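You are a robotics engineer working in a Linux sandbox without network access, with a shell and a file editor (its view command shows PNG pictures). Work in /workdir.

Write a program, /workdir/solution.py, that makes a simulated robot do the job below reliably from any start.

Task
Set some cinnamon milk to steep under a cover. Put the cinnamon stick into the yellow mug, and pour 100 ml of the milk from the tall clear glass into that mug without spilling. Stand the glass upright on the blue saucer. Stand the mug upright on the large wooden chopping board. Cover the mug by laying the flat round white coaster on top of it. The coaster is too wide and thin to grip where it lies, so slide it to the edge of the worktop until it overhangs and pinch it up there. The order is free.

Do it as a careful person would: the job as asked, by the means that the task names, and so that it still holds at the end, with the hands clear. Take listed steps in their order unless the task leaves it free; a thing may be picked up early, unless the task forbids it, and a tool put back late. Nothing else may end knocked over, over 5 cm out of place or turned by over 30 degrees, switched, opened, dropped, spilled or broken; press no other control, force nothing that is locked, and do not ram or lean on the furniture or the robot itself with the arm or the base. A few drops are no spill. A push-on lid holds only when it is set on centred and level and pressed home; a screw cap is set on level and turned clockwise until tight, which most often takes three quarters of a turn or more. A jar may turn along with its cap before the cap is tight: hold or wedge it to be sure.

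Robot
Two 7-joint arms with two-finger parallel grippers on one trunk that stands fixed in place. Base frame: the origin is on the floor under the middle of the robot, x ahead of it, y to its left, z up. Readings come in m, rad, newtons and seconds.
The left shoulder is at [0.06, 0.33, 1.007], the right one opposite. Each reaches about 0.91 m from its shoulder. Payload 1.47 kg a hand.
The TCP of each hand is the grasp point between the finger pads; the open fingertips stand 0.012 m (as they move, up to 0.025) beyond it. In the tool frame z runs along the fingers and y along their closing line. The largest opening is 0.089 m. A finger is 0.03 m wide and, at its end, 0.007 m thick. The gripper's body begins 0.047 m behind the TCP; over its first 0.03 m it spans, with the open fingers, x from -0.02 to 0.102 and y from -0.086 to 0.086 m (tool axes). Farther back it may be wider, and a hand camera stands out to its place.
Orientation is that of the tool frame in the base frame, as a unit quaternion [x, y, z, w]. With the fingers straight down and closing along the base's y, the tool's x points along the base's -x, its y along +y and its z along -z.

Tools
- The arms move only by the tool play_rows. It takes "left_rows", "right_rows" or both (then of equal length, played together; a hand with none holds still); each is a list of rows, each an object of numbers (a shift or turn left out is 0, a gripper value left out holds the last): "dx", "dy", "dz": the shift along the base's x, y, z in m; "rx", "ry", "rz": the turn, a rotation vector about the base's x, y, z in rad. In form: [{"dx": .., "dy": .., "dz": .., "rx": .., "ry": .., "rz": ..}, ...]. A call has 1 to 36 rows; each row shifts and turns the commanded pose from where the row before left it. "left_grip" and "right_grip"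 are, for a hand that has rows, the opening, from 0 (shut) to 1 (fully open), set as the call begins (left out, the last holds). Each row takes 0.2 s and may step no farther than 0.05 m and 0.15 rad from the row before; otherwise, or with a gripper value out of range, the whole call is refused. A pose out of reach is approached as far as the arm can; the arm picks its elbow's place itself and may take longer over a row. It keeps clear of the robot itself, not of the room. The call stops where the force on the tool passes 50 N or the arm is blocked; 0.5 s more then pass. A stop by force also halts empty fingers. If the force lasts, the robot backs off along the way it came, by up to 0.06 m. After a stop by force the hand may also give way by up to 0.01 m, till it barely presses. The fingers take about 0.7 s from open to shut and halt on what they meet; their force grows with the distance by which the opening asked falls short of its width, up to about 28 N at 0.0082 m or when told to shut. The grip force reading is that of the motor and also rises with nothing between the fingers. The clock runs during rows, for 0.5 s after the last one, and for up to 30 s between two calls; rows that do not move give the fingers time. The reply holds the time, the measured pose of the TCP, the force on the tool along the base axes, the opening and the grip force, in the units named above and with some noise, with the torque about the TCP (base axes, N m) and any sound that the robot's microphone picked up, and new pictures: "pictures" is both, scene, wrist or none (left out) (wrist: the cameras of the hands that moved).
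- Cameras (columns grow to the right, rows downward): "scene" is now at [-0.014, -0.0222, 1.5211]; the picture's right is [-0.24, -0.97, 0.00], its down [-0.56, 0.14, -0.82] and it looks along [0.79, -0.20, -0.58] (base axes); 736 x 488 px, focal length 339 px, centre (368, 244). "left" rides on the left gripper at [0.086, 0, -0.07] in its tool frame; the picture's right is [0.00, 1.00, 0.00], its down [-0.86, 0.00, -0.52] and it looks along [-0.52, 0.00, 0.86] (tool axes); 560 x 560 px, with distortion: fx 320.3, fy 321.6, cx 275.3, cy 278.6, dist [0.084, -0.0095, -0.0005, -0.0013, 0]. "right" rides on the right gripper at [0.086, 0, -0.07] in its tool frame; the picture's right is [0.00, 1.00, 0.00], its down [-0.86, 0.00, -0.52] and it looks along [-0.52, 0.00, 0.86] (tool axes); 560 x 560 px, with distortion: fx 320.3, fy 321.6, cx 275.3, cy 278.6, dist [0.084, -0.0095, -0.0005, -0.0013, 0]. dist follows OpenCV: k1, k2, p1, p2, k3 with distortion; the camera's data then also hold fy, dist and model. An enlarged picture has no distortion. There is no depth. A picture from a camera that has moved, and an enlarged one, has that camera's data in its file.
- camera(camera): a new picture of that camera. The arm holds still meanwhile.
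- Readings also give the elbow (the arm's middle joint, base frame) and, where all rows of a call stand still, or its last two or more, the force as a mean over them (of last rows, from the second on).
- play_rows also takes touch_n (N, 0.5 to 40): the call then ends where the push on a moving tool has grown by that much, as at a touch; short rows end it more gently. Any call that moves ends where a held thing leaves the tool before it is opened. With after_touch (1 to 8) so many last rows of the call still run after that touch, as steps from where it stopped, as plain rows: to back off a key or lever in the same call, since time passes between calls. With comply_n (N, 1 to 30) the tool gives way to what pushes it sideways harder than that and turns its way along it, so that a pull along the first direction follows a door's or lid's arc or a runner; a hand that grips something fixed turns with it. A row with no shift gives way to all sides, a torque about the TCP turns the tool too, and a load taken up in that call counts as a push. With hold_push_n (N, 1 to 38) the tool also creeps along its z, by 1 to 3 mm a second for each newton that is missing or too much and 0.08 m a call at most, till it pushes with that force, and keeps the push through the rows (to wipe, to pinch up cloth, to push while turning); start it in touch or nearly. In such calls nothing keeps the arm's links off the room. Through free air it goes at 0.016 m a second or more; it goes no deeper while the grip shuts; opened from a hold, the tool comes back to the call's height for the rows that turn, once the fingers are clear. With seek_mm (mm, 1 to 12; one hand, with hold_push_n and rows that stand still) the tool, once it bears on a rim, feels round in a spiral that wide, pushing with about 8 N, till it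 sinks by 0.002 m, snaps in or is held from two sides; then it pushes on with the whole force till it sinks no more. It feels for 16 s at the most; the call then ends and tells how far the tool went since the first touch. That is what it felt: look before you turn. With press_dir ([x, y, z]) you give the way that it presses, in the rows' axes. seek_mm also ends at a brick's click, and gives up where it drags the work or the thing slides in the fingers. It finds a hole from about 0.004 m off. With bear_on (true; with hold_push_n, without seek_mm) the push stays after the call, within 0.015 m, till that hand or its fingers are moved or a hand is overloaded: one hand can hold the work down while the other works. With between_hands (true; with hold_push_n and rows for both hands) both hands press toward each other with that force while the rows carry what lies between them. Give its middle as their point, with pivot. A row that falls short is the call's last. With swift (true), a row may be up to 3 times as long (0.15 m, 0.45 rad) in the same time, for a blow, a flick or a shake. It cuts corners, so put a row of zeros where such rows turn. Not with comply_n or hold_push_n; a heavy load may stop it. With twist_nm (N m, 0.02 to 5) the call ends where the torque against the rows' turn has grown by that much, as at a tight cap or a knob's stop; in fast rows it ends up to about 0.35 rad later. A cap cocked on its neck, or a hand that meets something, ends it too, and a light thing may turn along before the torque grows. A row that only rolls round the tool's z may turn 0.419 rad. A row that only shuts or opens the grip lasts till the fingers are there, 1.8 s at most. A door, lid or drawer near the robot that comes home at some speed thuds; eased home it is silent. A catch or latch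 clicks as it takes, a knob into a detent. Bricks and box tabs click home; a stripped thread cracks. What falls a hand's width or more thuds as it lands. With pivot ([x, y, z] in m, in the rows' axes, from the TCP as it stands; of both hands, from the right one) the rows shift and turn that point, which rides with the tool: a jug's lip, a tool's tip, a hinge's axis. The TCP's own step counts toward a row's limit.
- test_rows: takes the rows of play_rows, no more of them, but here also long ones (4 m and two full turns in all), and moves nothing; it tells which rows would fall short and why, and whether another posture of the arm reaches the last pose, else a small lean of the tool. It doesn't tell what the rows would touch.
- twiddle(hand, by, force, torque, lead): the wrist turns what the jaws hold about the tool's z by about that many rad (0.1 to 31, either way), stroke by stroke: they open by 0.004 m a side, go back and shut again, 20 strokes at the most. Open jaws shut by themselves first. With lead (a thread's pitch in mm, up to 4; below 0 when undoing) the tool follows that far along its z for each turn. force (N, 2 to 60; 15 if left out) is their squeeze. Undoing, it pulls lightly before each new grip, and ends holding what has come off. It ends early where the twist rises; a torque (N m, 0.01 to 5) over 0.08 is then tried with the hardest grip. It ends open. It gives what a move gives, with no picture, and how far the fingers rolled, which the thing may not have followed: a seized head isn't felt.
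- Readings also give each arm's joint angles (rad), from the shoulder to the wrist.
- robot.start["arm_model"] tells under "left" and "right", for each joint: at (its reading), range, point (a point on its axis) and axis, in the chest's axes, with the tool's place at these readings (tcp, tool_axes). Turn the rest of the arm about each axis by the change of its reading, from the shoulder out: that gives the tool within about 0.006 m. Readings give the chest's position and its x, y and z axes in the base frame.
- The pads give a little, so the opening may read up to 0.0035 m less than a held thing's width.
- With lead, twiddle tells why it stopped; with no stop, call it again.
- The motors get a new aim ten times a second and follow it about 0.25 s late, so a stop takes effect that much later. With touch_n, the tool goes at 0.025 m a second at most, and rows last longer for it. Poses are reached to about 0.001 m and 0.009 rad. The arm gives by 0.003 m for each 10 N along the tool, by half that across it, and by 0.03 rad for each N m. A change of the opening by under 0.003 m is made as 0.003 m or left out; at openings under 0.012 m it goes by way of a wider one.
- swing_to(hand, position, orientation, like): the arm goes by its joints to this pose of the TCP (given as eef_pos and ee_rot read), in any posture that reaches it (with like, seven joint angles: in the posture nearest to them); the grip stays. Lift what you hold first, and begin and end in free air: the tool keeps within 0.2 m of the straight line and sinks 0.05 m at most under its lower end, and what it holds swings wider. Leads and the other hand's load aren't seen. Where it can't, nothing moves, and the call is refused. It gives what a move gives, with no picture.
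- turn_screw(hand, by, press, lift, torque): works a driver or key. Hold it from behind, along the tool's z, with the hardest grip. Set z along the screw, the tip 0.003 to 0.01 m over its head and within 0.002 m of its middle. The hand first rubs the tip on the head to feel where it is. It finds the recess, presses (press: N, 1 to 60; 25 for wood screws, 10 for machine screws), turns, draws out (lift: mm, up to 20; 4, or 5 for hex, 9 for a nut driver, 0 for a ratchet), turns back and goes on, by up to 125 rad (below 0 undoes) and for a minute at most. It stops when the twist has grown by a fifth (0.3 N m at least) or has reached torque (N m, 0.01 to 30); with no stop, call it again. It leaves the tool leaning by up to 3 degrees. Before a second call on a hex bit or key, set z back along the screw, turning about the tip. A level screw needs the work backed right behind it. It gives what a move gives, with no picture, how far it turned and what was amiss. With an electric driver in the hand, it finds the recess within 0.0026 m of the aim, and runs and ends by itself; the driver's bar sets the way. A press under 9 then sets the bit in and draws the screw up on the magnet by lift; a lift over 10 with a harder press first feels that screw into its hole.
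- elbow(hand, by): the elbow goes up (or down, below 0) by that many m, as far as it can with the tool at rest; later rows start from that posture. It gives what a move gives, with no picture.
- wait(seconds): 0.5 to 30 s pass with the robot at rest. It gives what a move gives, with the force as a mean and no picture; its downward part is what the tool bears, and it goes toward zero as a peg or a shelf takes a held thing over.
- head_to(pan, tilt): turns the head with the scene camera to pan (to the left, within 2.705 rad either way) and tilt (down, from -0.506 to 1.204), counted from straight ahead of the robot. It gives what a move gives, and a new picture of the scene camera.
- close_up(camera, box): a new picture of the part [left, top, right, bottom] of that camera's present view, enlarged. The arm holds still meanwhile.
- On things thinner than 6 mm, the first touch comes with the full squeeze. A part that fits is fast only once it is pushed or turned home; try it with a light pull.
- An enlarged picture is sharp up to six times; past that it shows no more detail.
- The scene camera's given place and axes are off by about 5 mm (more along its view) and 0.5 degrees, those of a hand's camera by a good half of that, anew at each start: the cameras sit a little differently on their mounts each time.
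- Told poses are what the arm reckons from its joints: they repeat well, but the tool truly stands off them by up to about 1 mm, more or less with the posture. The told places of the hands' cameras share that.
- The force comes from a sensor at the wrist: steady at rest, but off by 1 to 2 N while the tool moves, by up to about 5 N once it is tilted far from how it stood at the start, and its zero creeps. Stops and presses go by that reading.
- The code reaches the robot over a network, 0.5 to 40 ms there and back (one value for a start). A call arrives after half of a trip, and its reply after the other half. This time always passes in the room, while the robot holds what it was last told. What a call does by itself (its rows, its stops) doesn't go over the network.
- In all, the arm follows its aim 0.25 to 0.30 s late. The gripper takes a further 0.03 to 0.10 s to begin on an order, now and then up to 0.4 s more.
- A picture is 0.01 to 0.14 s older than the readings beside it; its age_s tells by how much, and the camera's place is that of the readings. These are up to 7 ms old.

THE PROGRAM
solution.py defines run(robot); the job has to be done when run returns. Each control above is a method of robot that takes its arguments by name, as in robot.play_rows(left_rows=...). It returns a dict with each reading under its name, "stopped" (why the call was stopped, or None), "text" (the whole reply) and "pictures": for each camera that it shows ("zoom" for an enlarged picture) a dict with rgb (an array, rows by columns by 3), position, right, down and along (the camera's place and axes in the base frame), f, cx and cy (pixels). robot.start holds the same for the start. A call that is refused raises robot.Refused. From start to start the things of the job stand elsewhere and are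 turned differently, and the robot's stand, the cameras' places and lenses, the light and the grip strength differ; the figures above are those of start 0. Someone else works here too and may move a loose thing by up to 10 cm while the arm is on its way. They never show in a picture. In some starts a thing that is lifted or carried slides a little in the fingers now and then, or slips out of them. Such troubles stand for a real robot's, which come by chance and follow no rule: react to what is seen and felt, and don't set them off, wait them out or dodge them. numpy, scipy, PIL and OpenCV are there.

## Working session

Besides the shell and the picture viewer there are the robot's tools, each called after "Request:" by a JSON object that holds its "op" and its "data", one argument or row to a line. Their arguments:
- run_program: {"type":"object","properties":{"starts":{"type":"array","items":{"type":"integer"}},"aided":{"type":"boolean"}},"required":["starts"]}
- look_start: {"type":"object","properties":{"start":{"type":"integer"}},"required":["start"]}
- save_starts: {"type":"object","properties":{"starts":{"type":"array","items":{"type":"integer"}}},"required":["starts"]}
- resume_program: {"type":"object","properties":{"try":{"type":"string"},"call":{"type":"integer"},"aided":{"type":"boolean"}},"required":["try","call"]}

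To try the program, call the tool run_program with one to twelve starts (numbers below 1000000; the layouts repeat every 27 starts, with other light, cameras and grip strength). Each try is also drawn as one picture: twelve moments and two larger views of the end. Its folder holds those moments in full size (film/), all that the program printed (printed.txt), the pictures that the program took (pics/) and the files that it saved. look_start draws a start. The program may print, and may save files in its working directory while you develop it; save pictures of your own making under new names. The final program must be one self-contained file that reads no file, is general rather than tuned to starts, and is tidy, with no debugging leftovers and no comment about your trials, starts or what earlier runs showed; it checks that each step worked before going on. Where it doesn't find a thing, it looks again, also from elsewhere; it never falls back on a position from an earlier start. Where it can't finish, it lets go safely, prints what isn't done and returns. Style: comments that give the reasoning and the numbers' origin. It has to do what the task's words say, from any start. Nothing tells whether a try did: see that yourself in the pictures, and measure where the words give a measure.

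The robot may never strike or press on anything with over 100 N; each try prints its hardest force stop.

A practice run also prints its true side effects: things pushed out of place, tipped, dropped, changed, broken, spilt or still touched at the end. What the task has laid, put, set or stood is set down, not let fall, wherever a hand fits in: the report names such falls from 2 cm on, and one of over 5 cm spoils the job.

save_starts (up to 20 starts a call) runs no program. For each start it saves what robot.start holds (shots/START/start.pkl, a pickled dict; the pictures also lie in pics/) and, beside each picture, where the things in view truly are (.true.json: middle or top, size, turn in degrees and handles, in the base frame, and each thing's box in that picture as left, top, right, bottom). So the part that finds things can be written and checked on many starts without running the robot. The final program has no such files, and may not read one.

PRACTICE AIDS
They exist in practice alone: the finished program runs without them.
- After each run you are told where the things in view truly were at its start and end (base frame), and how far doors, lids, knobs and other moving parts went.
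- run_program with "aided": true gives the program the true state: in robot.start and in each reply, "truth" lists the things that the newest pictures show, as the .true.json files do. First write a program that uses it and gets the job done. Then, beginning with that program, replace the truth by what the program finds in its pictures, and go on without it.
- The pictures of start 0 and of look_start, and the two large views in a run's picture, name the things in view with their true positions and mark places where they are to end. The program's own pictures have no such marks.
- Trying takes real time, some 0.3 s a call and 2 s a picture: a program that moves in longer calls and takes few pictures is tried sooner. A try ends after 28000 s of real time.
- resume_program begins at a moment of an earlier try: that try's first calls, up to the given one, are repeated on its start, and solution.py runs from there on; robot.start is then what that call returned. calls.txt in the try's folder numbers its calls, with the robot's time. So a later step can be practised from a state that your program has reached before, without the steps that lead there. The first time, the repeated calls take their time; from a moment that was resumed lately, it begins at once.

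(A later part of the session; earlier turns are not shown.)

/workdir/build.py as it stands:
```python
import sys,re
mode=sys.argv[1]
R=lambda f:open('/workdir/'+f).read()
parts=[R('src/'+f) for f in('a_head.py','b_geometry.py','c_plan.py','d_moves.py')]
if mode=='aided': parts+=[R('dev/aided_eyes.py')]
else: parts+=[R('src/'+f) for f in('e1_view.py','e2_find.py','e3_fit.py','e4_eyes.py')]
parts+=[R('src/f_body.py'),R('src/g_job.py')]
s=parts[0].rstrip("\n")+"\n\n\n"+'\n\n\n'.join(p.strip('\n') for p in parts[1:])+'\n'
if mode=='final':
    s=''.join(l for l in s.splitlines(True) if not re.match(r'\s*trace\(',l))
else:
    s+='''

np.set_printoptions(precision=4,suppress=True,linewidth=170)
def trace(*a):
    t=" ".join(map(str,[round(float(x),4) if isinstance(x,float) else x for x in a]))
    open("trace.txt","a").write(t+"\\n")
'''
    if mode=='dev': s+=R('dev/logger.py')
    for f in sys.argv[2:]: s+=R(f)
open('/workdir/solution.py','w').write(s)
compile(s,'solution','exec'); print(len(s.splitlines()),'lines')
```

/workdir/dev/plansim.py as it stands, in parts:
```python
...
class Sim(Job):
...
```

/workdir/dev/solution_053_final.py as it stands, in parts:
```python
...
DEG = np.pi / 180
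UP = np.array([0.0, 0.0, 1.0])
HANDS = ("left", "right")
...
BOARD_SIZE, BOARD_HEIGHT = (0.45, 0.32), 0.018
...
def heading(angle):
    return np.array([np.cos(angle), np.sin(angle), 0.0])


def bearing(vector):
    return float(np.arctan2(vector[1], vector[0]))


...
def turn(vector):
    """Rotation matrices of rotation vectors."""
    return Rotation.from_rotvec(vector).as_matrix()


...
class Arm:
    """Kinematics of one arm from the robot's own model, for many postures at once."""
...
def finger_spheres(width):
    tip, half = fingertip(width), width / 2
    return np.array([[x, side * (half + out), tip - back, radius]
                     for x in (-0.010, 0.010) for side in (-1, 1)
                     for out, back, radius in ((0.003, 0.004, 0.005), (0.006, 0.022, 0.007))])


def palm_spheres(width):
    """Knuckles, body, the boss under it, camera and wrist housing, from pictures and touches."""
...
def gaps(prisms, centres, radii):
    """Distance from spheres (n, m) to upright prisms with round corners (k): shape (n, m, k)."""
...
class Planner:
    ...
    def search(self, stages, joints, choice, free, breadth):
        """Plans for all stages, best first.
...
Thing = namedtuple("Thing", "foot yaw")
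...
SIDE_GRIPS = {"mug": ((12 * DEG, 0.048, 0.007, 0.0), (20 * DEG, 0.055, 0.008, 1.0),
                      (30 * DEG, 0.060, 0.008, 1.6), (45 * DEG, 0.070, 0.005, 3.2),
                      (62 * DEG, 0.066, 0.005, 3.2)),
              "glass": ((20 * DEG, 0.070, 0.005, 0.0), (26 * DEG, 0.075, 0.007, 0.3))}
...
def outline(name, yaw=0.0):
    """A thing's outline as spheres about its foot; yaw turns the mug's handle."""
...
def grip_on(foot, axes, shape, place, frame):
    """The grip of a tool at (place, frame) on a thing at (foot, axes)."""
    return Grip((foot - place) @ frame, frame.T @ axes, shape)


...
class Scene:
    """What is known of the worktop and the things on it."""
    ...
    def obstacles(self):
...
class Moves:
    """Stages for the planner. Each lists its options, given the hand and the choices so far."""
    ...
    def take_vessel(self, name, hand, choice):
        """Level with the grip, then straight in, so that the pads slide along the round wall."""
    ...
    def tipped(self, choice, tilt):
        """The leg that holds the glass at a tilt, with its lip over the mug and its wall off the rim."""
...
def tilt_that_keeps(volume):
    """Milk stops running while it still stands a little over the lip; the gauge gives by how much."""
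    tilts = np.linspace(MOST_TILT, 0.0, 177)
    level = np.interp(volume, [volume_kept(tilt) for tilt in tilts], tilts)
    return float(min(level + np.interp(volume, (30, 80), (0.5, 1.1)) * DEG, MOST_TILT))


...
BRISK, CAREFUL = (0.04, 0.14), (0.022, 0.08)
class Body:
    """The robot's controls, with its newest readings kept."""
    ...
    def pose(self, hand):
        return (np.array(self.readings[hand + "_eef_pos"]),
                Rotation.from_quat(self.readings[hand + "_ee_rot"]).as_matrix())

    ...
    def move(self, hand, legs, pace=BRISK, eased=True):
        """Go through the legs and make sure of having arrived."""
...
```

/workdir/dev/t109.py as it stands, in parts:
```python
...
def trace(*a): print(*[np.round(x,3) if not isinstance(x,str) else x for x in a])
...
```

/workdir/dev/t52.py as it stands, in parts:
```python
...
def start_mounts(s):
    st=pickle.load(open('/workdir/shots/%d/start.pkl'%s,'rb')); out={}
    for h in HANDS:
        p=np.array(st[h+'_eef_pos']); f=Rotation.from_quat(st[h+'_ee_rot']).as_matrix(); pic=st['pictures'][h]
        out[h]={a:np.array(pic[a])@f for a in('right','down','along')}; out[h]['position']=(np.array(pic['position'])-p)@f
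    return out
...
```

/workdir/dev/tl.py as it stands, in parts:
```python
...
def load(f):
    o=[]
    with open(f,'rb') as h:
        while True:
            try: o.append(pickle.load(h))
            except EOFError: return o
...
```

```bash
cd /workdir; cat src/c_plan.py; cat dev/plansim.py; cat src/b_geometry.py | sed -n 1,114p
```

```text
# ---------------------------------------------------------------------------------------------
# Clearance and the search for moves
# ---------------------------------------------------------------------------------------------

# One straight move of the tool. "load" holds the spheres of a carried thing in the tool frame;
# "touch" lists the (part, obstacle) pairs that are meant to meet, with part "all" for the hand.
Leg = namedtuple("Leg", "place frame width load touch", defaults=(None, ()))

# A way to do one stage of a step: its legs, how much it is disliked, and what it has settled.
Option = namedtuple("Option", "legs cost choice")

# A planned run of stages: "first" and "last" are postures, "choice" is all that has been settled,
# and "stages" holds, for each stage, its legs and what had been settled with it.
Plan = namedtuple("Plan", "hand first last stages cost choice")

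Prism = namedtuple("Prism", "x y yaw half_x half_y radius low high")


def post(place, radius, low, high):
    return Prism(place[0], place[1], 0.0, 0.0, 0.0, radius, low, high)


def spheres(points, radius):
    points = np.reshape(points, (-1, 3))
    return np.column_stack([points, np.broadcast_to(radius, len(points))])


def fingertip(width):
    """How far the fingertips stand beyond the TCP; the linkage swings them out as it shuts."""
    return float(np.interp(width, (0.0, 0.025, 0.061, OPEN), (0.025, 0.024, 0.020, 0.012)))


def finger_spheres(width):
    tip, half = fingertip(width), width / 2
    return np.array([[x, side * (half + out), tip - back, radius]
                     for x in (-0.010, 0.010) for side in (-1, 1)
                     for out, back, radius in ((0.003, 0.004, 0.005), (0.006, 0.022, 0.007))])


def palm_spheres(width):
    """Knuckles, body, the boss under it, camera and wrist housing, from pictures and touches."""
    widths = (0.008, 0.025, 0.061, OPEN)
    out = np.interp(width, widths, (0.056, 0.064, 0.078, 0.086)) - 0.014
    back = np.interp(width, widths, (-0.043, -0.047, -0.058, -0.070))
    paired = [(0, width / 2 + 0.012, fingertip(width) - 0.045, 0.014), (0, out, back, 0.016),
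              (0, 0.045, -0.09, 0.016), (0.004, 0.026, -0.071, 0.026), (0, 0.018, -0.115, 0.036),
              (-0.041, 0.004, -0.097, 0.016)]
    return np.array([(x, side * y, z, r) for x, y, z, r in paired for side in (-1, 1)]
                    + [(0.095, 0, -0.083, 0.022), (0.065, 0, -0.105, 0.014), (0, 0, -0.16, 0.040),
                       (0, 0, -0.21, 0.045), (0, 0, -0.27, 0.047)])


def arm_spheres(arm, points, axes):
    """Upper arm, elbow, the plate that joins its outer end to the forearm, forearm and wrist."""
    elbow, wrist, side = points[:, 3], points[:, 5], -arm.sense * axes[:, 3]
    forearm = axes[:, 4] * np.sign((axes[:, 4] * (wrist - elbow)).sum(1, keepdims=True))
    stub = wrist - 0.25 * forearm
    balls = (((points[:, 1] + 2 * points[:, 2]) / 3, 0.08), (elbow - 0.015 * side, 0.07),
             (elbow + 0.06 * side, 0.065), ((elbow + stub) / 2 + 0.08 * side, 0.055),
             (stub + 0.065 * side, 0.055), (stub, 0.06), (wrist - 0.17 * forearm, 0.055),
             (wrist - 0.09 * forearm, 0.065), (wrist + 0.04 * axes[:, 5], 0.05),
             (wrist - 0.04 * axes[:, 5], 0.05))
    return np.stack([centre for centre, _ in balls], 1), np.array([radius for _, radius in balls])


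def gaps(prisms, centres, radii):
    """Distance from spheres (n, m) to upright prisms with round corners (k): shape (n, m, k)."""
    x, y, yaw, half_x, half_y, radius, low, high = np.array(prisms, np.float32).T
    centres = centres.astype(np.float32)[..., None]
    dx, dy, z = centres[..., 0, :] - x, centres[..., 1, :] - y, centres[..., 2, :]
    a = np.abs(dx * np.cos(yaw) + dy * np.sin(yaw)) - half_x
    b = np.abs(dy * np.cos(yaw) - dx * np.sin(yaw)) - half_y
    side = np.maximum(np.sqrt(np.maximum(a, 0) ** 2 + np.maximum(b, 0) ** 2) - radius, 0)
    over = np.maximum(np.maximum(low - z, z - high), 0)
    return np.sqrt(side * side + over * over) - np.asarray(radii, np.float32)[..., None]


class Planner:
    """Beam search over the stages of a step, for one arm among given obstacles."""

    # Least clearance. Fingers and loads pass close by design; the arm's model is the roughest.
    MARGINS = {"fingers": 0.003, "load": 0.003, "palm": 0.003, "arm": 0.010}
    ROOMY = 0.03            # more clearance than this earns nothing: twice the head camera's error
    LIMIT_MARGIN = 0.07     # rad that every joint stays inside its range

    def __init__(self, hand, arm, obstacles, leeway=0.0):
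        self.hand, self.arm, self.leeway = hand, arm, leeway      # leeway is taken off the margins
        self.names, self.prisms = list(obstacles), list(obstacles.values())

    def clearance(self, joints, width, loads=None, touch=()):
        """The clearance to spare in each posture."""
        place, frame, points, axes = self.arm.forward(joints)
        parts = {"fingers": finger_spheres(width), "palm": palm_spheres(width)}
        if loads is not None:
            parts["load"] = loads
        centres = {part: place[:, None] + balls[..., :3] @ np.swapaxes(frame, 1, 2)
                   for part, balls in parts.items()}
        radii = {part: balls[..., 3] for part, balls in parts.items()}
        centres["arm"], radii["arm"] = arm_spheres(self.arm, points, axes)
        spare = np.ones(len(joints))
        for part, balls in centres.items():
            skipped = {name for who, name in touch if who == part or (who == "all" and part != "arm")}
            if part == "arm":
                skipped.add(self.hand + " base")
            # Only obstacles near the cloud of all these spheres need the exact test.
            low, high = balls.min((0, 1)), balls.max((0, 1))
            near = gaps(self.prisms, (low + high)[None, None] / 2,
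                        np.linalg.norm(high - low) / 2 + radii[part].max())[0, 0] < 2 * self.ROOMY
            prisms = [p for p, name, close in zip(self.prisms, self.names, near)
                      if close and name not in skipped]
            if prisms:
                least = gaps(prisms, balls, radii[part]).min((1, 2))
                spare = np.minimum(spare, least - self.MARGINS[part] + self.leeway)
        # The hand against its own upper arm, and the wrist against the column it stands on.
        own = np.linalg.norm(centres["palm"] - centres["arm"][:, :1], axis=2) - radii["palm"] - 0.08
        column = gaps([self.prisms[self.names.index(self.hand + " base")]], centres["arm"][:, 6:],
                      radii["arm"][6:])
        return np.minimum(spare, np.minimum(own.min(1), column.min((1, 2))))

    def swings_clear(self, starts, ends):
        """Which straight ways in joint space keep 0.015 of clearance, or gain it out of a tighter end."""
        # A step of 0.06 rad moves the hand by 0.05 at most, which is less than any thing's width.
        postures = np.linspace(starts, ends, int(np.abs(ends - starts).max() / 0.06) + 2)
        spare = self.clearance(postures.reshape(-1, 7), OPEN).reshape(len(postures), -1)
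        gained = [spare[end] + 0.05 * np.abs(postures - postures[end]).max(2) for end in (0, -1)]
        return np.all(spare > np.minimum(0.015, np.minimum(*gained)) - 0.001, axis=0)

    def swing_way(self, start, end):
        """Postures through which the arm swings clear: straight, else by the shortest detour, or None."""
        if self.swings_clear(start[None], end[None])[0]:
            return [end]
        # In a detour each joint is at its own share of the way, and up to 0.5 rad astray.
        shares, strays = np.random.default_rng(0).uniform(0, 1, (2, 400, 7))
        vias = start + shares * (end - start) + strays - 0.5
        vias = np.clip(vias, self.arm.low + 0.2, self.arm.high - 0.2)
        vias = vias[self.clearance(vias, OPEN) > 2 * self.ROOMY]
        vias = vias[np.argsort(np.linalg.norm(vias - start, axis=1) + np.linalg.norm(vias - end, axis=1))]
        for first in range(0, len(vias), 20):
            some = vias[first:first + 20]
            clear = self.swings_clear(start, some) & self.swings_clear(some, end)
            if clear.any():
                return [some[clear][0], end]
        return None

    def follow(self, joints, options):
        """Run each option's legs from its posture. Returns end postures and costs (inf: no way)."""
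        joints, cost = joints.copy(), np.zeros(len(joints))
        for number, model in enumerate(options[0].legs):
            alive = np.flatnonzero(np.isfinite(cost))
            if not len(alive):
                break
            legs = [options[i].legs[number] for i in alive]
            loads = None if model.load is None else np.array([leg.load for leg in legs])
            place, frame, _, _ = self.arm.forward(joints[alive])
            shift = np.array([leg.place for leg in legs]) - place
            spin = turn_between(frame, np.array([leg.frame for leg in legs]))
            # Steps of 3 cm or 0.17 rad are too short to jump over any of the things.
            size = np.maximum(np.linalg.norm(shift, axis=1) / 0.03, np.linalg.norm(spin, axis=1) / 0.17)
            counts = np.maximum(1, np.ceil(size))
            worst = np.zeros(len(alive))
            for step in range(1, int(counts.max()) + 1):
                on = np.flatnonzero((step <= counts) & np.isfinite(worst))
                if not len(on):
                    break
                share, before = (step / counts[on])[:, None], joints[alive[on]]
                after, miss, agility = self.arm.approach(
                    before, place[on] + share * shift[on], turn(share * spin[on]) @ frame[on], 3)
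                joints[alive[on]] = after
                spare = self.clearance(after, model.width, None if loads is None else loads[on],
                                       model.touch)
                limit = np.minimum(after - self.arm.low, self.arm.high - after).min(1)
                travel = np.abs(after - before).max(1)
                # Agility is about 0.1 in the open and 0 with the arm stretched or axes in line.
                unease = (np.maximum(0, 1 - spare / self.ROOMY) ** 2 + np.maximum(0, 1 - limit / 0.4) ** 2
                          + 2 * np.maximum(0, 1 - agility / 0.04) ** 2)
                unease[(miss > 1e-3) | (spare < 0) | (limit < self.LIMIT_MARGIN) | (travel > 0.5)
                       | (agility < 0.008)] = np.inf
                worst[on] = np.maximum(worst[on], unease)
                cost[alive[on]] += 0.03 * travel
            cost[alive] += worst * min(1.0, 3 / len(options[0].legs))
        return joints, cost

    def extend(self, plans, stage, breadth):
        """Try every option of the next stage on every plan, and keep the best."""
        offers = {id(plan.choice): plan.choice for plan in plans}
        offers = {key: stage(self.hand, choice) for key, choice in offers.items()}
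        pairs = [(plan, option) for plan in plans for option in offers[id(plan.choice)]]
        if not pairs:
            return []
        lasts, costs = self.follow(np.array([plan.last for plan, _ in pairs]), [o for _, o in pairs])
        costs += [plan.cost + option.cost for plan, option in pairs]
        return self.best([(plan, option, last, cost) for (plan, option), last, cost
                          in zip(pairs, lasts, costs) if np.isfinite(cost)], breadth)

    @staticmethod
    def best(results, breadth):
        """The cheapest, with at most four postures for an option, so that the beam stays varied."""
        kept, choices, counts = [], {}, {}
        for plan, option, last, cost in sorted(results, key=lambda result: result[3]):
            key = id(option)
            counts[key] = counts.get(key, 0) + 1
            if counts[key] <= 4 and len(kept) < breadth:
                choice = choices.setdefault(key, {**plan.choice, **option.choice})
                kept.append(Plan(plan.hand, plan.first, last, plan.stages + [(option.legs, choice)],
                                 cost, choice))
        return kept

    def search(self, stages, joints, choice, free, breadth):
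        """Plans for all stages, best first.

        They begin in the present posture or, if free, in any posture at the first leg's pose.
        """
        if free:
            options = stages[0](self.hand, choice)
            if not options:
                return []
            index, firsts = self.arm.postures(np.array([o.legs[0].place for o in options]),
                                              np.array([o.legs[0].frame for o in options]))
            if not len(index):
                return []
            lasts, costs = self.follow(firsts, [options[i] for i in index])
            costs += 0.05 * np.abs(firsts - joints).max(1) + [options[i].cost for i in index]
            plans = self.best([(Plan(self.hand, first, first, [], 0.0, choice), options[i], last, cost)
                               for i, first, last, cost in zip(index, firsts, lasts, costs)
                               if np.isfinite(cost)], breadth)
        else:
            plans = self.extend([Plan(self.hand, joints, joints, [], 0.0, choice)], stages[0], breadth)
        for stage in stages[1:]:
            plans = self.extend(plans, stage, breadth)
        return plans


# offline: the job's planning with perfect eyes; one thing may be moved just before it is used
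exec(open('/workdir/dev/vis.py').read())
for f in('f_body.py','g_job.py'): exec(compile(open('/workdir/src/'+f).read(),f,'exec'))
class FB:
    def __init__(s,st): s.arms={h:Arm(st,h) for h in HANDS}; s.readings={'time_s':0}
    def joints(s,h): return s.q[h]
class Sim(Job):
    def __init__(s,lay,seed):
        st=pickle.load(open(f'/workdir/shots/{lay}/start.pkl','rb')); s.body=FB(st); s.scene,T=true_scene(lay); s.scene.things=dict(T); s.scene.edge+=0.01
        s.moves=Moves(s.scene,s.body.arms); s.body.q={h:parked(s.body.arms[h],h,s.scene) for h in HANDS}; s.tried=[]; s.log=[]; s.scene.filled=s.scene.milk=160; s.held=None
        s.rng=np.random.default_rng(seed*100+lay); s.target=None if seed==0 else ['mug','glass','stick','coaster','saucer','mug2'][(seed+lay)%6]; s.home=dict(T)
    def shove(s,name,key=None):
        if s.target!=(key or name): return
        s.target=None; sc=s.scene; t=sc.things[name]
        r={'mug':0.041,'glass':0.032,'stick':0.02,'coaster':0.066,'saucer':0.065}[name]
        others=[p for n,p in sc.obstacles().items() if n in sc.things and n!=name and not(n=='board' and key)]
        for _ in range(200):
            p=t.foot+heading(s.rng.uniform(0,7))*s.rng.uniform(0.05,0.1)
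            pts=[p]+([p+heading(t.yaw)*0.035] if name=='mug' else [p+heading(t.yaw)*0.03,p-heading(t.yaw)*0.03] if name=='stick' else [])
            if sc.depth(p)>r and sc.depth(p)<0.42 and gaps(others,np.array(pts)[None]+UP*0.003,0.0).min()>r+0.01 and (not key or sc.on_board(p,0.045)):
                sc.things[name]=Thing(p,t.yaw); s.log.append('MOVE %s %s'%(name,np.round(p-t.foot,2)[:2])); return
    def plan(s,label,stages):
        for b in(30,150):
            P=s.plans(stages,b)
            for p in P:
                if s.way_to(p.hand,p.first): s.log.append("%s %s%.1f%s%s"%(label,p.hand[0],p.cost,"*"*(b>30),"@%.0f"%(p.choice["pitch"]/DEG) if label=="mug" else "")); return p
        s.log.append(label+' NONE'); raise NoWay()
    def vessel(s,label,name,later):
        p=s.plan(label,[partial(s.moves.reach_vessel,name),partial(s.moves.take_vessel,name)]+later)
        s.scene.things[name]=Thing(p.choice['foot'],p.choice['azimuth']+p.choice['handle'])
    def mug_to_board(s): s.shove('mug'); s.vessel('mug','mug',s.put_stages('mug',s.moves.board_spots()))
    def glass_to_saucer(s): s.vessel('glass','glass',s.put_stages('glass',s.moves.saucer_spots()))
    def set_aside(s,name,spots): s.vessel('aside-'+name,name,s.put_stages(name,spots))
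    def pour_milk(s):
        s.shove('glass'); s.shove('saucer'); s.shove('mug','mug2')
        s.vessel('pour','glass',[s.moves.bring_glass,s.moves.tip_glass]+s.put_stages('glass',s.moves.saucer_spots())); s.scene.milk=60
    def stick_to_mug(s): s.shove('stick'); s.plan('stick',[s.moves.reach_stick,s.moves.take_stick,s.moves.bring_stick,s.moves.put_stick]); s.scene.spice()
    def slide_coaster(s):
        s.shove('coaster'); p=s.plan('slide',[s.moves.reach_coaster,partial(s.moves.slide_coaster,s.overhang_places())]); s.scene.things['coaster']=Thing(p.choice['foot'],0)
    def cover_mug(s): s.plan('cover',s.cover_stages()); s.scene.things['coaster']=Thing(s.scene.things['mug'].foot+UP*MUG_HEIGHT,0)
    def go(s):
        n=0
        while n<12 and s.advance(): n+=1
        return ('OK  ' if not s.lacks() else 'FAIL')+' '+' | '.join(s.log)
if __name__=='__main__':
    for a in sys.argv[1:]:
        lay,seed=map(int,a.split(':')); t=time.time(); print(a,Sim(lay,seed).go(),'%.0fs'%(time.time()-t),flush=True)
# ---------------------------------------------------------------------------------------------
# Geometry and kinematics
# ---------------------------------------------------------------------------------------------

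def heading(angle):
    return np.array([np.cos(angle), np.sin(angle), 0.0])


def bearing(vector):
    return float(np.arctan2(vector[1], vector[0]))


def flat(vectors):
    """Length of the level part of a vector, or of many."""
    return np.hypot(vectors[..., 0], vectors[..., 1])


def at_height(point, z):
    return np.array([point[0], point[1], z])


def turn(vector):
    """Rotation matrices of rotation vectors."""
    return Rotation.from_rotvec(vector).as_matrix()


def turn_between(start, end):
    """Rotation vectors, about the base's axes, that carry one orientation into another."""
    return Rotation.from_matrix(end @ np.swapaxes(start, -1, -2)).as_rotvec()


def tool_frame(azimuth, pitch, roll=0.0):
    """Fingers pointing along an azimuth, pitched down; with no roll the camera is on top."""
    z = heading(azimuth) * np.cos(pitch) - UP * np.sin(pitch)
    y = heading(azimuth - np.pi / 2)
    return turn(z * roll) @ np.column_stack([np.cross(y, z), y, z])


def circle(radius, z, count):
    angles = np.linspace(0, 2 * np.pi, count, endpoint=False)
    return np.column_stack([radius * np.cos(angles), radius * np.sin(angles), np.full(count, z)])


class Arm:
    """Kinematics of one arm from the robot's own model, for many postures at once."""

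    def __init__(self, start, hand):
        model = start["arm_model"][hand]
        chest, chest_axes = np.array(start["chest position"]), np.array(start["chest axes"])
        axes = np.array(model["axis"]) @ chest_axes
        self.axes = axes / np.linalg.norm(axes, axis=1, keepdims=True)
        self.points = np.array(model["point"]) @ chest_axes + chest
        self.tcp = np.array(model["tcp"]) @ chest_axes + chest
        self.frame = (np.array(model["tool_axes"]) @ chest_axes).T
        self.readings = np.array(model["at"])
        self.low, self.high = np.array(model["range"]).T
        self.shoulder = self.points[1]
        self.sense = np.sign(self.axes[0, 2])       # the left arm's first joint turns clockwise
        self.skews = [np.cross(np.eye(3), axis) for axis in self.axes]

    def forward(self, joints):
        """Tool places and frames, joint points and joint axes for postures of shape (n, 7)."""
        angles = (joints - self.readings)[:, :, None, None]
        sines, versines = np.sin(angles), 1 - np.cos(angles)
        rotation = np.broadcast_to(np.eye(3), (len(joints), 3, 3))
        point = np.broadcast_to(self.points[0], (len(joints), 3))
        links = np.diff(np.vstack([self.points, self.tcp]), axis=0)
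        points, axes = [], []
        for j, skew in enumerate(self.skews):
            points.append(point)
            axes.append(rotation @ self.axes[j])
            rotation = rotation @ (np.eye(3) + sines[:, j] * skew + versines[:, j] * (skew @ skew))
            point = point + rotation @ links[j]
        return point, rotation @ self.frame, np.stack(points, 1), np.stack(axes, 1)

    def approach(self, joints, places, frames, rounds, damping=1e-5):
        """Least joint motion toward tool poses, which is how play_rows steers the arm.

        Returns the postures, the error left, and how far each is from a singular posture.
        """
        for remaining in range(rounds, -1, -1):
            place, frame, points, axes = self.forward(joints)
            error = np.hstack([places - place, np.cross(frame, frames, axis=1).sum(2) / 2])
            jacobian = np.concatenate([np.cross(axes, place[:, None] - points), axes], 2)
            gram = np.swapaxes(jacobian, 1, 2) @ jacobian
            if remaining:
                pull = np.linalg.solve(gram + damping * np.eye(6), error[..., None])
                step = (jacobian @ pull)[..., 0]
                step /= np.maximum(1, np.abs(step).max(1, keepdims=True) / 0.6)
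                joints = np.clip(joints + step, self.low, self.high)
        reversed_frame = (frame * frames).sum((1, 2)) < 0
        miss = np.abs(error).max(1) + reversed_frame
        return joints, miss, np.sqrt(np.abs(np.linalg.det(gram)))

    def postures(self, places, frames):
        """Distinct postures for each tool pose, as (index of the pose, joints)."""
        # Seeds: the elbow above the arm's line or to either side of it, times the wrist's bends.
        seeds = np.array([[swivel, 0.3, -1.4 * swivel, 1.7, twist, bend, roll]
                          for swivel in (-0.7, 0.0, 0.7)
                          for twist, bend in ((0, 1.2), (0, -0.9), (2.0, 1.2), (-2.0, 1.2))
                          for roll in (-1.6, 1.6)])
        index = np.repeat(np.arange(len(places)), len(seeds))
        joints = np.tile(seeds, (len(places), 1))
        wrists = (places - 0.25 * frames[:, :, 2] - self.shoulder)[index]
        joints[:, 0] += self.sense * np.arctan2(wrists[:, 1], wrists[:, 0])
        joints, _, _ = self.approach(joints, places[index], frames[index], 14, damping=5e-3)
        joints, miss, _ = self.approach(joints, places[index], frames[index], 4)
        reached = miss < 1e-3
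        index, joints = index[reached], joints[reached]
        _, first = np.unique(np.column_stack([index, np.round(joints / 0.6)]), axis=0,
                             return_index=True)
        return index[first], joints[first]
```

```bash
cd /workdir/dev; cat > t122.py <<'E'
exec(open('plansim.py').read().split("if __name__")[0])
s=Sim(0,0); sc=s.scene; B=sc.things['board']; sc.things['mug']=Thing(B.foot+UP*BOARD_HEIGHT,0.0)
ob=sc.obstacles(); 
for pitch,height,short,_ in SIDE_GRIPS['glass']:
    ch={'azimuth':0.0,'pitch':pitch,'height':height,'short':short}
    ch.update(s.moves.take_vessel('glass','left',ch)[0].choice)
    for slant in (28,45,58,70,80,90):
        row=[]
        for tilt in (0,15,30,50,60,70,75,80,88):
            leg=s.moves.tipped({**ch,'slant':slant*DEG},tilt*DEG)
            out=[]
            for balls in (finger_spheres(0.059),palm_spheres(0.059)):
                c=leg.place+balls[:,:3]@leg.frame.T
                out.append(gaps([ob['mug'],ob['board']],c[None],balls[:,3]).min((0,1)))
            out=np.array(out); row.append('%3.0f/%3.0f/%3.0f'%(out[0].min()*1e3,out[1,0]*1e3,out[1,1]*1e3))
        print(round(pitch/DEG),slant,' '.join(row), 'pitch at 75: %.0f'%(np.arcsin(-s.moves.tipped({**ch,'slant':slant*DEG},75*DEG).frame[2,2])/DEG), 'normal %.2f'%abs(s.moves.tipped({**ch,'slant':slant*DEG},75*DEG).frame[2,1]))
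for v in (180,160,140,80,60,40,20): print(v,tilt_that_keeps(v)/DEG)
E
OMP_NUM_THREADS=1 python t122.py; grep -h "^gauge" ../runs/04[0-8]*/trace.txt | awk '$3>0.48 && $2>115 {print int($2/10)*10}' | sort -n | uniq -c
```

```text
20 28  27/ 59/ 76  20/ 52/103  17/ 47/118  20/ 47/108  25/ 49/111  30/ 50/115  31/ 51/118  33/ 51/121  34/ 52/125 pitch at 75: 63 normal 0.45
20 45  20/ 46/ 76  13/ 39/ 99  12/ 35/111  14/ 34/ 97  20/ 37/ 98  25/ 39/102  27/ 40/104  29/ 41/106  30/ 41/110 pitch at 75: 47 normal 0.68
20 58  17/ 35/ 76  10/ 29/ 97   7/ 24/106  11/ 24/ 88  18/ 28/ 89  22/ 31/ 91  23/ 32/ 92  25/ 33/ 93  26/ 34/ 96 pitch at 75: 35 normal 0.82
20 70  16/ 25/ 76  10/ 19/ 94   4/ 15/101   8/ 15/ 79  14/ 20/ 76  18/ 24/ 75  20/ 25/ 76  21/ 26/ 77  23/ 28/ 79 pitch at 75: 24 normal 0.91
20 80  16/ 17/ 76  11/ 10/ 90   3/  8/ 97   5/  8/ 69  12/ 14/ 65  16/ 18/ 63  18/ 20/ 64  20/ 21/ 64  22/ 23/ 66 pitch at 75: 14 normal 0.95
20 90  13/ 10/ 76   7/  3/ 85  -0/  3/ 92   4/  2/ 61  10/  8/ 55  15/ 14/ 53  17/ 16/ 53  19/ 18/ 53  21/ 20/ 55 pitch at 75: 5 normal 0.97
26 28  29/ 61/ 92  23/ 55/111  20/ 51/125  19/ 46/114  24/ 47/115  28/ 48/119  30/ 49/121  31/ 49/123  33/ 49/126 pitch at 75: 62 normal 0.45
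26 45  22/ 49/ 92  16/ 42/107  14/ 38/118  13/ 33/102  19/ 35/102  23/ 36/105  25/ 37/106  26/ 37/108  28/ 38/111 pitch at 75: 47 normal 0.68
26 58  19/ 38/ 92  13/ 32/104   9/ 28/112  10/ 23/ 94  15/ 25/ 93  19/ 27/ 94  20/ 28/ 95  21/ 29/ 95  23/ 29/ 96 pitch at 75: 35 normal 0.82
26 70  18/ 29/ 92  12/ 22/101   5/ 19/108   6/ 13/ 86  11/ 16/ 81  15/ 19/ 79  16/ 20/ 78  18/ 21/ 79  19/ 22/ 79 pitch at 75: 24 normal 0.91
26 80  17/ 21/ 92  11/ 15/100   4/ 13/104   3/  5/ 76   8/  9/ 70  12/ 13/ 67  14/ 14/ 66  15/ 16/ 66  17/ 17/ 67 pitch at 75: 15 normal 0.95
26 90  13/ 15/ 92   7/  9/ 98   3/  9/101   1/ -3/ 67   6/  3/ 60  11/  8/ 56  13/ 10/ 55  14/ 11/ 55  16/ 13/ 55 pitch at 75: 7 normal 0.97
180 60.308333944272334
160 64.1690817385206
140 67.30933459825518
80 74.96030017647186
60 77.33218139333398
40 79.91143230372907
20 83.03175202375327
     15 130
     35 140
     21 150
     21 160
     29 170
     13 180
```

```bash
cd /workdir/dev; OMP_NUM_THREADS=1 python t89.py; cat > t123.py <<'E'
import re,glob,numpy as np
R=[]
for d in sorted(glob.glob('/workdir/runs/03[0-9]_start*')+glob.glob('/workdir/runs/0[4-9]*_start*')):
    try: t=open(d+'/trace.txt').read()
    except: continue
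    ms=list(re.finditer(r'^tilt (\S+) (\S+) keep (\S+) slant (\S+)',t,re.M))
    for i,m in enumerate(ms):
        end,act,keep,slant=map(float,m.groups()); after=t[m.end():ms[i+1].start() if i+1<len(ms) else None]
        s=re.search(r'seat glass \S+ \[(.*?)\] (\S+)',after)
        if not s: continue
        slid=np.linalg.norm(list(map(float,s.group(1).split())))
        g=[float(a) for a,b in re.findall(r'^gauge (\S+) (\S+)',after,re.M) if float(b)>.48]
        if slid>0.002: print(d[14:],i,'slant %.0f'%slant,'slid',s.group(1),'turn',s.group(2),'err %.1f'%(keep-g[0] if g else np.nan))
E
python t123.py
```

```text
first 108 1.7 4.51 [-10.   -9.5  -8.1  -7.2  -6.1  -5.5  -4.8  -4.7  -4.   -3.8  -3.8  -3.8  -3.7  -3.4  -3.4  -3.1  -2.7  -2.6  -2.3  -2.3  -2.1  -2.   -1.8  -1.4  -1.2  -1.2  -1.2  -1.1
  -1.1  -1.   -0.8  -0.8  -0.3  -0.1  -0.1  -0.   -0.    0.2   0.3   0.3   0.4   0.4   0.6   0.7   0.7   0.8   0.9   0.9   1.1   1.2   1.2   1.3   1.4   1.6   1.6   1.8
   1.9   2.1   2.2   2.2   2.4   2.4   2.5   2.6   2.7   2.9   2.9   2.9   3.1   3.4   3.6   3.6   3.7   3.9   3.9   3.9   4.    4.    4.1   4.1   4.7   4.8   4.9   5.
   5.3   5.4   5.4   5.7   5.7   5.9   6.1   6.2   6.2   6.6   6.7   6.7   6.8   6.9   7.1   7.1   7.3   7.5   7.6   8.7   9.8  11.3  12.1  18.1]
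   slid [-43.6 -29.8 -27.6 -21.9 -20.6 -11.8  -9.2  -8.5  -0.8   6.6   7.1   9.5  10.2]
topup big 15 -0.94 4.59 [-9.2 -6.9 -6.7 -6.7 -4.1 -2.  -1.5  0.3  1.3  2.3  3.1  3.2  3.8  4.   5. ]
   slid []
topup small 19 0.58 3.16 [-4.  -3.2 -3.1 -2.4 -2.3 -2.2 -1.8 -1.3 -0.8 -0.1  0.5  2.2  3.   3.1  3.2  4.5  5.1  5.2  5.6]
   slid [-6.3]
38.0 11 1.9 3.9
39.0 12 4.5 3.5
40.0 10 -0.6 4.7
42.0 11 3.2 5.9
43.0 10 2.1 4.9
44.0 9 2.5 3.6
45.0 11 -0.5 2.9
46.0 12 0.9 3.7
47.0 10 0.3 4.8
48.0 10 2.7 3.5
52.0 2 0.0 3.8
54.0 0 nan nan
[1.623, 0.013, 8.234] 4.241667426340025
[0.129, 0.029, 5.111] 3.8560637830165607
033_start1 0 slant 28 slid 0.004  0.0001 0.     turn 1.7499 err -1.8
033_start4 0 slant -28 slid 0.0031 0.0006 0.0001 turn 1.961 err -13.9
034_start108 0 slant 28 slid 0.0075 0.0004 0.0001 turn 4.2312 err -3.4
034_start110 0 slant -28 slid  0.0123 -0.001   0.001  turn 6.5196 err -23.8
034_start111 0 slant -28 slid 0.0041 0.0002 0.0003 turn 2.4922 err -15.9
034_start112 0 slant -28 slid 0.0152 0.0006 0.0008 turn 7.5319 err -30.2
034_start126 0 slant -28 slid  0.0129  0.0001 -0.0033 turn 5.4472 err -17.8
036_start130 0 slant -28 slid  0.0098 -0.0003  0.0003 turn 4.5581 err -2.9
037_start125 0 slant -45 slid  0.0053 -0.0002 -0.0002 turn 2.604 err -9.7
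037_start131 0 slant -28 slid  0.009  -0.0008  0.0006 turn 4.4622 err -15.8
037_start139 0 slant -28 slid 0.0075 0.0005 0.0002 turn 3.7402 err -12.4
042_start161 0 slant -45 slid 0.0063 0.0007 0.0006 turn 3.56 err 7.1
043_start174 0 slant -45 slid 0.0079 0.0003 0.     turn 4.1099 err -29.8
043_start180 0 slant -28 slid 0.0086 0.0007 0.001  turn 4.6783 err -0.8
044_start190 0 slant 28 slid  0.0048 -0.0002  0.     turn 2.3739 err -9.2
044_start192 0 slant -28 slid -0.0022  0.0004 -0.0008 turn 0.0 err -27.6
044_start194 0 slant -45 slid  0.0046 -0.0001 -0.0001 turn 1.9316 err 6.6
045_start201 0 slant -45 slid -0.0022  0.0007 -0.0005 turn 0.0 err -11.8
047_start200 1 slant -28 slid 0.0047 0.     0.0002 turn 2.3374 err -6.3
047_start201 0 slant -45 slid  0.0049  0.0009 -0.0001 turn 3.1029 err -20.6
047_start223 0 slant -28 slid 0.0159 0.0013 0.0012 turn 8.0943 err -43.6
048_start232 0 slant -28 slid 0.0126 0.0005 0.0004 turn 5.7421 err -21.9
054_start1053 0 slant -45 slid  0.0064 -0.0005  0.0001 turn 1.945 err 9.5/workdir/dev/t89.py:18: RuntimeWarning: Mean of empty slice.
  y=R[(R[:,0]==run)&ok&(R[:,1]>60),3]; print(run,len(y),y.mean().round(1),y.std().round(1))
numpy/_core/_methods.py:144: RuntimeWarning: invalid value encountered in scalar divide
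  ret = ret.dtype.type(ret / rcount)
numpy/_core/_methods.py:222: RuntimeWarning: Degrees of freedom <= 0 for slice
  ret = _var(a, axis=axis, dtype=dtype, out=out, ddof=ddof,
numpy/_core/_methods.py:180: RuntimeWarning: invalid value encountered in divide
  arrmean = um.true_divide(arrmean, div, out=arrmean,
numpy/_core/_methods.py:214: RuntimeWarning: invalid value encountered in scalar divide
  ret = ret.dtype.type(ret / rcount)
```

```bash
cd /workdir/runs/053_start1053/pics; python - <<'E'
import json,numpy as np
for n in (140,197,255,335):
    p=json.load(open(f'{n}_right.json')); q=json.load(open({140:'136',197:'193',255:'250',335:'331'}[n]+'_right.json'))
    A=np.array([p['right'],p['down'],p['along']]).T; B=np.array([q['right'],q['down'],q['along']]).T
    R=A@B.T; up=R[:,2]; tilt=np.degrees(np.arccos(up[2])); az=np.arctan2(q['along'][1],q['along'][0])
    print(n,'tilt %.0f slant %.0f'%(tilt,np.degrees((np.arctan2(up[1],up[0])-az+np.pi)%(2*np.pi)-np.pi)))
E
cd /workdir/runs/037_start137; grep -n "TROUBLE\|seat\|convey\|STEP\|^tilt" trace.txt | grep -v PIC | cut -c1-170; cd ..; cat 0[3-5]*/moves.txt | awk '{print}' | grep "convey/feel\|/wait\| wait " | grep -v "pour_milk/pour " | awk '{for(i=1;i<=NF;i++) if($i ~ /\]$/) k=i; if ($(k+2)<8) print $2,$3,$5,$(k+1),$(k+2)}' | head -40
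```

```text
140 tilt 57 slant -45
197 tilt 58 slant -45
255 tilt 56 slant 28
335 tilt 57 slant -45
58:STEP mug_to_board 40.9
69:  seat mug 1.0 [-0.0003  0.0002  0.001 ] -0.1014
71:  seat mug 1.0 [-0.  0.  0.] 0.001
72:convey mug False 73.2 [1.2, 0.2, -3.0] 27.5
74:  seat mug 1.0 [-0.003  -0.0002 -0.0055] -2.0849
81:STEP stick_to_mug 85.2
96:STEP pour_milk 129.6
106:  seat glass 0.675 [ 0.0039  0.0003 -0.0007] 0.0
108:  seat glass 0.6914 [-0.0002 -0.0001 -0.    ] 0.0
109:convey glass True 157.1 [-0.1, -0.6, -0.1] 2.5
111:  seat glass 1.0 [ 0.0032 -0.0003 -0.0451] 2.1803
112:TROUBLE Trouble('the glass has slid in the fingers') 158.7 
114:  seat glass 1.0 [ 0.  0. -0.] 0.0
115:convey glass True 161.1 [0.1, -1.2, 1.0] 0.6
117:  seat glass 1.0 [ 0.0016  0.0001 -0.018 ] 0.0
118:convey glass True 164.1 [0.1, 0.1, 0.4] 27.6
120:  seat glass 1.0 [-0.     -0.      0.0002] 0.0
121:convey glass True 167.0 [0.2, -0.8, -1.1] 28.5
123:  seat glass 1.0 [-0. -0.  0.] 0.0
124:convey glass True 169.9 [0.0, -0.4, -1.4] 28.0
126:  seat glass 1.0 [-0.      0.      0.0001] 0.0
127:convey glass True 172.8 [0.0, -0.9, -0.9] 27.4
129:  seat glass 1.0 [ 0. -0. -0.] 0.0
130:convey glass True 175.7 [-0.2, -0.1, -0.9] 27.5
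132:  seat glass 1.0 [0. 0. 0.] 0.0
133:convey glass True 178.6 [-0.7, -0.2, -0.7] 27.6
135:  seat glass 0.9875 [-0.     -0.      0.0002] 0.0
136:TROUBLE Trouble('the glass keeps meeting something') 
137:TROUBLE Trouble('the left arm was stopped: stopped in row 4 (left hand): the held thing left the tool; the commanded pose is now the measured one') 
138:TROUBLE Trouble('the glass has slipped out of the fingers') 
185:STEP pour_milk 218.6
199:  seat glass 0.6868 [ 0.0013 -0.0002 -0.0002] 0.0
201:  seat glass 0.7059 [-0.  0.  0.] 0.0
202:convey glass False 252.6 [-0.6, 0.7, -2.6] 27.7
204:  seat glass 0.6489 [0. 0. 0.] 0.0
205:convey glass False 275.5 [-0.7, 1.2, -2.4] 27.6
207:  seat glass 0.6375 [ 0.      0.     -0.0001] 0.0
211:  seat glass 0.575 [-0.0001 -0.0001  0.    ] 0.0
214:tilt 77.7474 78.0083
215:tilt 79.2474 79.1977 keep 44.9332 slant -28.0
217:  seat glass 0.5875 [-0.0002 -0.0001  0.    ] 0.0
219:  seat glass 0.7 [ 0.0003 -0.0005 -0.0001] 0.0
220:convey glass False 316.2 [-0.2, 1.2, -1.2] 24.0
222:  seat glass 0.674 [ 0.0016 -0.0004 -0.0003] 0.0
223:convey glass False 323.6 [-0.8, 0.9, -1.5] 23.7
225:  seat glass 0.7069 [-0.  0. -0.] 0.0
236:STEP slide_coaster 336.1
251:STEP cover_mug 367.3
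157.1 play_rows advance/pour_milk/convey/feel 0.0595 2.5
161.1 play_rows clear_hands/put_down/convey/feel 0.0612 0.6
236.6 play_rows advance/pour_milk/convey/feel 0.0604 0.8
85.6 play_rows mug_to_board/deliver/convey/feel 0.0792 0.1
103.6 play_rows mug_to_board/deliver/convey/feel 0.078 0.1
160.2 play_rows advance/pour_milk/convey/feel 0.0597 1.0
81.2 play_rows mug_to_board/deliver/convey/feel 0.0788 0.6
141.2 play_rows mug_to_board/deliver/convey/feel 0.0797 1.6
230.6 play_rows advance/pour_milk/convey/feel 0.0592 2.3
85.2 play_rows mug_to_board/deliver/convey/feel 0.0784 0.5
95.0 play_rows mug_to_board/deliver/convey/feel 0.0792 0.1
```

```bash
cd /workdir; grep -n "pour_milk" runs/052_start1037/moves.txt | cut -c1-200 | head -24; grep "^tilt\|^gauge" runs/052_start1037/trace.txt; sed -n 112,126p runs/052_start1037/calls.txt
```

```text
46:69 139.1 swing_to left pour_milk/pick_vessel/reach/begin [0.6191, 0.2568, 1.1493] [-1.597, -0.208, 1.377, 1.751, 0.918, 1.216, 0.96] [-0.4, 0.9, -0.2] 0.0885 0.2 None
47:70 141.0 swing_to left pour_milk/pick_vessel/reach/begin [0.6246, 0.4426, 1.1216] [-1.815, 0.354, 1.566, 1.834, 0.487, 0.904, -0.056] [-0.3, 1.3, -0.4] 0.0885 0.0 None
48:71 142.9 swing_to left pour_milk/pick_vessel/reach/begin [0.6014, 0.598, 1.1602] [-1.995, 0.986, 1.763, 1.925, -0.026, 0.538, -1.026] [0.0, 1.7, -1.4] 0.0885 0.0 None
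49:73 147.6 play_rows left pour_milk/pick_vessel/reach/move [0.5965, 0.5749, 1.0193] [-1.991, 0.983, 1.567, 2.353, -0.091, -0.105, -1.002] [0.2, 1.4, -1.0] 0.0885 0.0 None
50:76 150.1 play_rows left advance/pour_milk/pick_vessel/move [0.5937, 0.5761, 0.98] [-1.955, 1.052, 1.482, 2.377, -0.133, -0.162, -1.056] [0.0, 1.5, -1.1] 0.0885 0.0 None
51:77 154.0 play_rows left advance/pour_milk/pick_vessel/feel [0.6775, 0.5612, 0.9809] [-1.614, 1.007, 1.349, 2.14, -0.082, -0.213, -1.012] [0.0, 1.4, -1.2] 0.0885 0.1 None
52:78 155.0 play_rows left advance/pour_milk/pick_vessel/move [0.6763, 0.561, 0.9799] [-1.623, 1.03, 1.354, 2.143, -0.096, -0.211, -1.021] [0.1, 1.4, -1.2] 0.0885 0.1 None
53:79 157.0 play_rows left pour_milk/pick_vessel/close_on/grip [0.6764, 0.5607, 0.9801] [-1.623, 1.031, 1.356, 2.143, -0.096, -0.211, -1.023] [0.4, -0.1, -0.4] 0.0585 25.1 None
54:81 158.5 play_rows left advance/pour_milk/pick_vessel/move [0.6769, 0.5617, 0.9999] [-1.639, 0.986, 1.384, 2.135, -0.079, -0.183, -0.993] [0.0, 2.7, -1.0] 0.0589 26.1 None
67:109 207.8 swing_to left pour_milk/pick_vessel/reach/begin [0.5447, 0.5366, 1.1598] [-0.848, 0.183, -0.016, 1.66, 1.168, 1.696, -1.911] [-0.5, 1.1, -0.2] 0.0889 0.1 None
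68:111 213.2 play_rows left pour_milk/pick_vessel/reach/move [0.6307, 0.6361, 1.0199] [-0.857, 0.775, 0.0, 1.148, 1.157, 1.665, -1.988] [-0.4, 1.5, -0.2] 0.0889 0.0 None
69:114 215.9 play_rows left advance/pour_milk/pick_vessel/move [0.6309, 0.6373, 0.9794] [-0.857, 0.812, 0.002, 1.192, 1.155, 1.625, -2.056] [-0.5, 1.3, -0.4] 0.0889 0.1 None
70:115 219.9 play_rows left advance/pour_milk/pick_vessel/feel [0.6803, 0.5696, 0.98] [-0.744, 0.761, 0.044, 1.283, 1.189, 1.484, -2.039] [-0.5, 1.6, -0.3] 0.0889 0.1 None
71:116 220.9 play_rows left advance/pour_milk/pick_vessel/move [0.6805, 0.5688, 0.9803] [-0.742, 0.75, 0.044, 1.299, 1.194, 1.473, -2.042] [-0.5, 1.7, -0.2] 0.0889 0.1 None
72:117 222.8 play_rows left pour_milk/pick_vessel/close_on/grip [0.6804, 0.5688, 0.9803] [-0.742, 0.75, 0.045, 1.299, 1.196, 1.473, -2.044] [-1.1, 1.2, 0.0] 0.0581 24.2 None
73:119 224.5 play_rows left advance/pour_milk/pick_vessel/move [0.6803, 0.5689, 1.0002] [-0.744, 0.728, 0.045, 1.285, 1.189, 1.485, -2.007] [-0.4, 1.6, -4.1] 0.0581 24.7 None
74:121 233.2 play_rows left advance/pour_milk/convey/feel [0.6648, 0.4215, 1.026] [-0.586, 0.426, 0.086, 1.684, 1.251, 1.367, -2.07] [-0.7, 1.4, -4.2] 0.0581 24.1 None
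75:122 240.9 play_rows left advance/pour_milk/convey/feel [0.6471, 0.2456, 1.0257] [-0.4, 0.257, 0.22, 1.925, 1.346, 1.168, -2.103] [-0.7, 1.6, -3.9] 0.0581 23.6 None
76:123 248.7 play_rows left advance/pour_milk/convey/feel [0.6289, 0.0691, 1.0255] [-0.178, 0.267, 0.374, 1.932, 1.449, 0.939, -2.084] [-0.5, 1.5, -4.0] 0.0581 24.6 None
77:128 256.3 play_rows left pour_milk/pour/tip/move [0.6272, 0.0535, 1.0498] [0.185, 0.169, 0.258, 1.798, 0.122, 0.681, -1.185] [0.0, 1.0, -4.6] 0.0581 23.9 None
78:131 264.0 play_rows left pour_milk/pour/tip/move [0.627, 0.0498, 1.0616] [0.349, 0.227, 0.204, 1.641, -0.377, 0.906, -0.897] [0.3, 0.8, -4.1] 0.0581 24.2 None
79:132 265.5 play_rows left pour_milk/pour/tip/move [0.6262, 0.0504, 1.0624] [0.36, 0.234, 0.204, 1.627, -0.401, 0.932, -0.897] [0.3, 0.8, -4.0] 0.0581 24.7 None
80:133 270.1 wait left do/work/advance/pour_milk [0.6262, 0.0504, 1.0625] [0.36, 0.234, 0.204, 1.627, -0.401, 0.932, -0.897] [0.4, 0.7, -3.9] 0.0581 24.1 None
81:134 274.2 play_rows left pour_milk/pour/tip/move [0.6276, 0.0524, 1.0489] [0.185, 0.171, 0.26, 1.798, 0.11, 0.677, -1.173] [0.0, 0.8, -3.5] 0.0581 24.5 None
gauge 170.0397 0.7739
gauge 168.3821 0.6871
gauge 170.1167 0.7375
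tilt 74.2611 74.2273
tilt 75.7611 75.7416 keep 73.1167 slant -28.0
gauge 69.2326 0.7125
112 213.2 s camera
113 214.0 s camera
114 215.9 s play_rows
115 219.9 s play_rows
116 220.9 s play_rows
117 222.8 s play_rows
118 222.9 s camera
119 224.5 s play_rows
120 224.5 s camera
121 233.2 s play_rows
122 240.9 s play_rows
123 248.7 s play_rows
124 248.7 s camera
125 249.1 s camera
126 250.7 s head_to
```

```bash
cd /workdir; cat > dev/exp_loose.py <<'E'

def run(robot):
    st=pickle.loads(__START__)
    body=Body.__new__(Body); body.robot=robot; body.readings=robot.start; body.trail=[]; body.arms={h:Arm(st,h) for h in HANDS}
    Body.call=_call
    def truth():
        return {t['name']:t for t in robot.camera(camera='left')['truth']}
    T=truth(); g=T['tall glass']; m=T['yellow mug']
    sc=Scene(0.0,0.46); sc.things['mug']=Thing(np.array(m['centre'])-UP*0.046-0.0175*heading(np.radians(m['yaw'])),np.radians(m['yaw']))
    mv=Moves(sc,body.arms); place,frame=body.pose('left'); az=bearing(frame[:,2])
    grip=grip_on(np.array(g['centre'])-UP*0.07,turn(UP*az),outline('glass'),place,frame)
    for S in SLANTS:
        ch={'grip':grip,'azimuth':az,'slant':-S*DEG,'width':0.059}
        body.move('left',[mv.tipped(ch,0.0)],CAREFUL)
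        body.move('left',[mv.tipped(ch,t*DEG) for t in np.arange(2.5,TILT+1,2.5)],CAREFUL,eased=False)
        a=truth()['tall glass']
        r=robot.play_rows(left_rows=[{}],left_grip=0.0605/0.089); w=r['left_gripper_width'],r['left_finger_force']
        r=robot.play_rows(left_rows=[{}]*3,left_grip=0.048/0.089)
        b=truth().get('tall glass')
        print(S,'loose',w,'shut',r['left_gripper_width'],a['centre'],a['tilt'],'->',b and (b['centre'],b['tilt']))
        if not b or np.linalg.norm(np.subtract(a['centre'],b['centre']))>0.012: return
        body.move('left',[mv.tipped(ch,t*DEG) for t in np.arange(TILT,-1,-2.5)],CAREFUL,eased=False)
E
cat > dev/mkloose.sh <<'E'
cd /workdir
python - "$@" <<'P'
import pickle,sys
st=pickle.load(open('/workdir/shots/%d/start.pkl'%(1037%27),'rb')); st={k:st[k] for k in ('arm_model','chest position','chest axes')}
s=open('/workdir/dev/exp_loose.py').read().replace('__START__',repr(pickle.dumps(st)))
open('/workdir/dev/exp_tmp.py','w').write(s+'\nSLANTS=%s\nTILT=%s\n'%(sys.argv[1],sys.argv[2]))
P
python build.py dev dev/exp_tmp.py
E
bash dev/mkloose.sh "[68,58,45,28]" 55
```

```text
2514 lines
```

Request:
{"op": "resume_program", "data": {
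  "try": "052_start1037",
  "call": 123,
  "aided": true
}}

```text
start 1037: the program ran to its end; ended at 262 s after 7 calls; force stops 0; side effects: tall glass tipped; spilled 170 ml or g; something was spilt; picture: runs/056_start1037/film.png
truly, at the start (base frame, m): cinnamon stick middle [0.586, 0.539, 0.915], turned -116.0 degrees; yellow mug middle [0.779, 0.2, 0.956], turned 0.0 degrees; tall glass middle [0.686, 0.559, 0.98], turned 54.0 degrees; saucer middle [0.531, 0.359, 0.919], turned -2.0 degrees; large chopping board top [0.715, -0.085, 0.928], turned 0.0 degrees; coaster middle [0.631, 0.193, 0.913], turned 82.0 degrees
truly, at the end (base frame, m): cinnamon stick middle [0.619, -0.047, 0.974], turned -18.0 degrees; yellow mug middle [0.631, -0.041, 0.974], turned -18.0 degrees; tall glass middle [0.891, -0.088, 0.957], turned -3.0 degrees; saucer middle [0.531, 0.359, 0.919], turned -2.0 degrees; coaster middle [0.631, 0.193, 0.913], turned 82.0 degrees; large chopping board middle [0.715, -0.085, 0.919], turned 0.0 degrees; woven basket middle [1.05, 0.25, 0.962], turned 33.0 degrees
truly, parts that move: island top drawer slides from 0 (shut) to 430 (open) mm: 0 at the start, 0 to 0 on the way, 0 at the end
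68 loose (0.0605, 0.0) shut 0.0484 [0.68, 0.017, 1.042] 55 -> ([0.891, -0.088, 0.957], 88)
```

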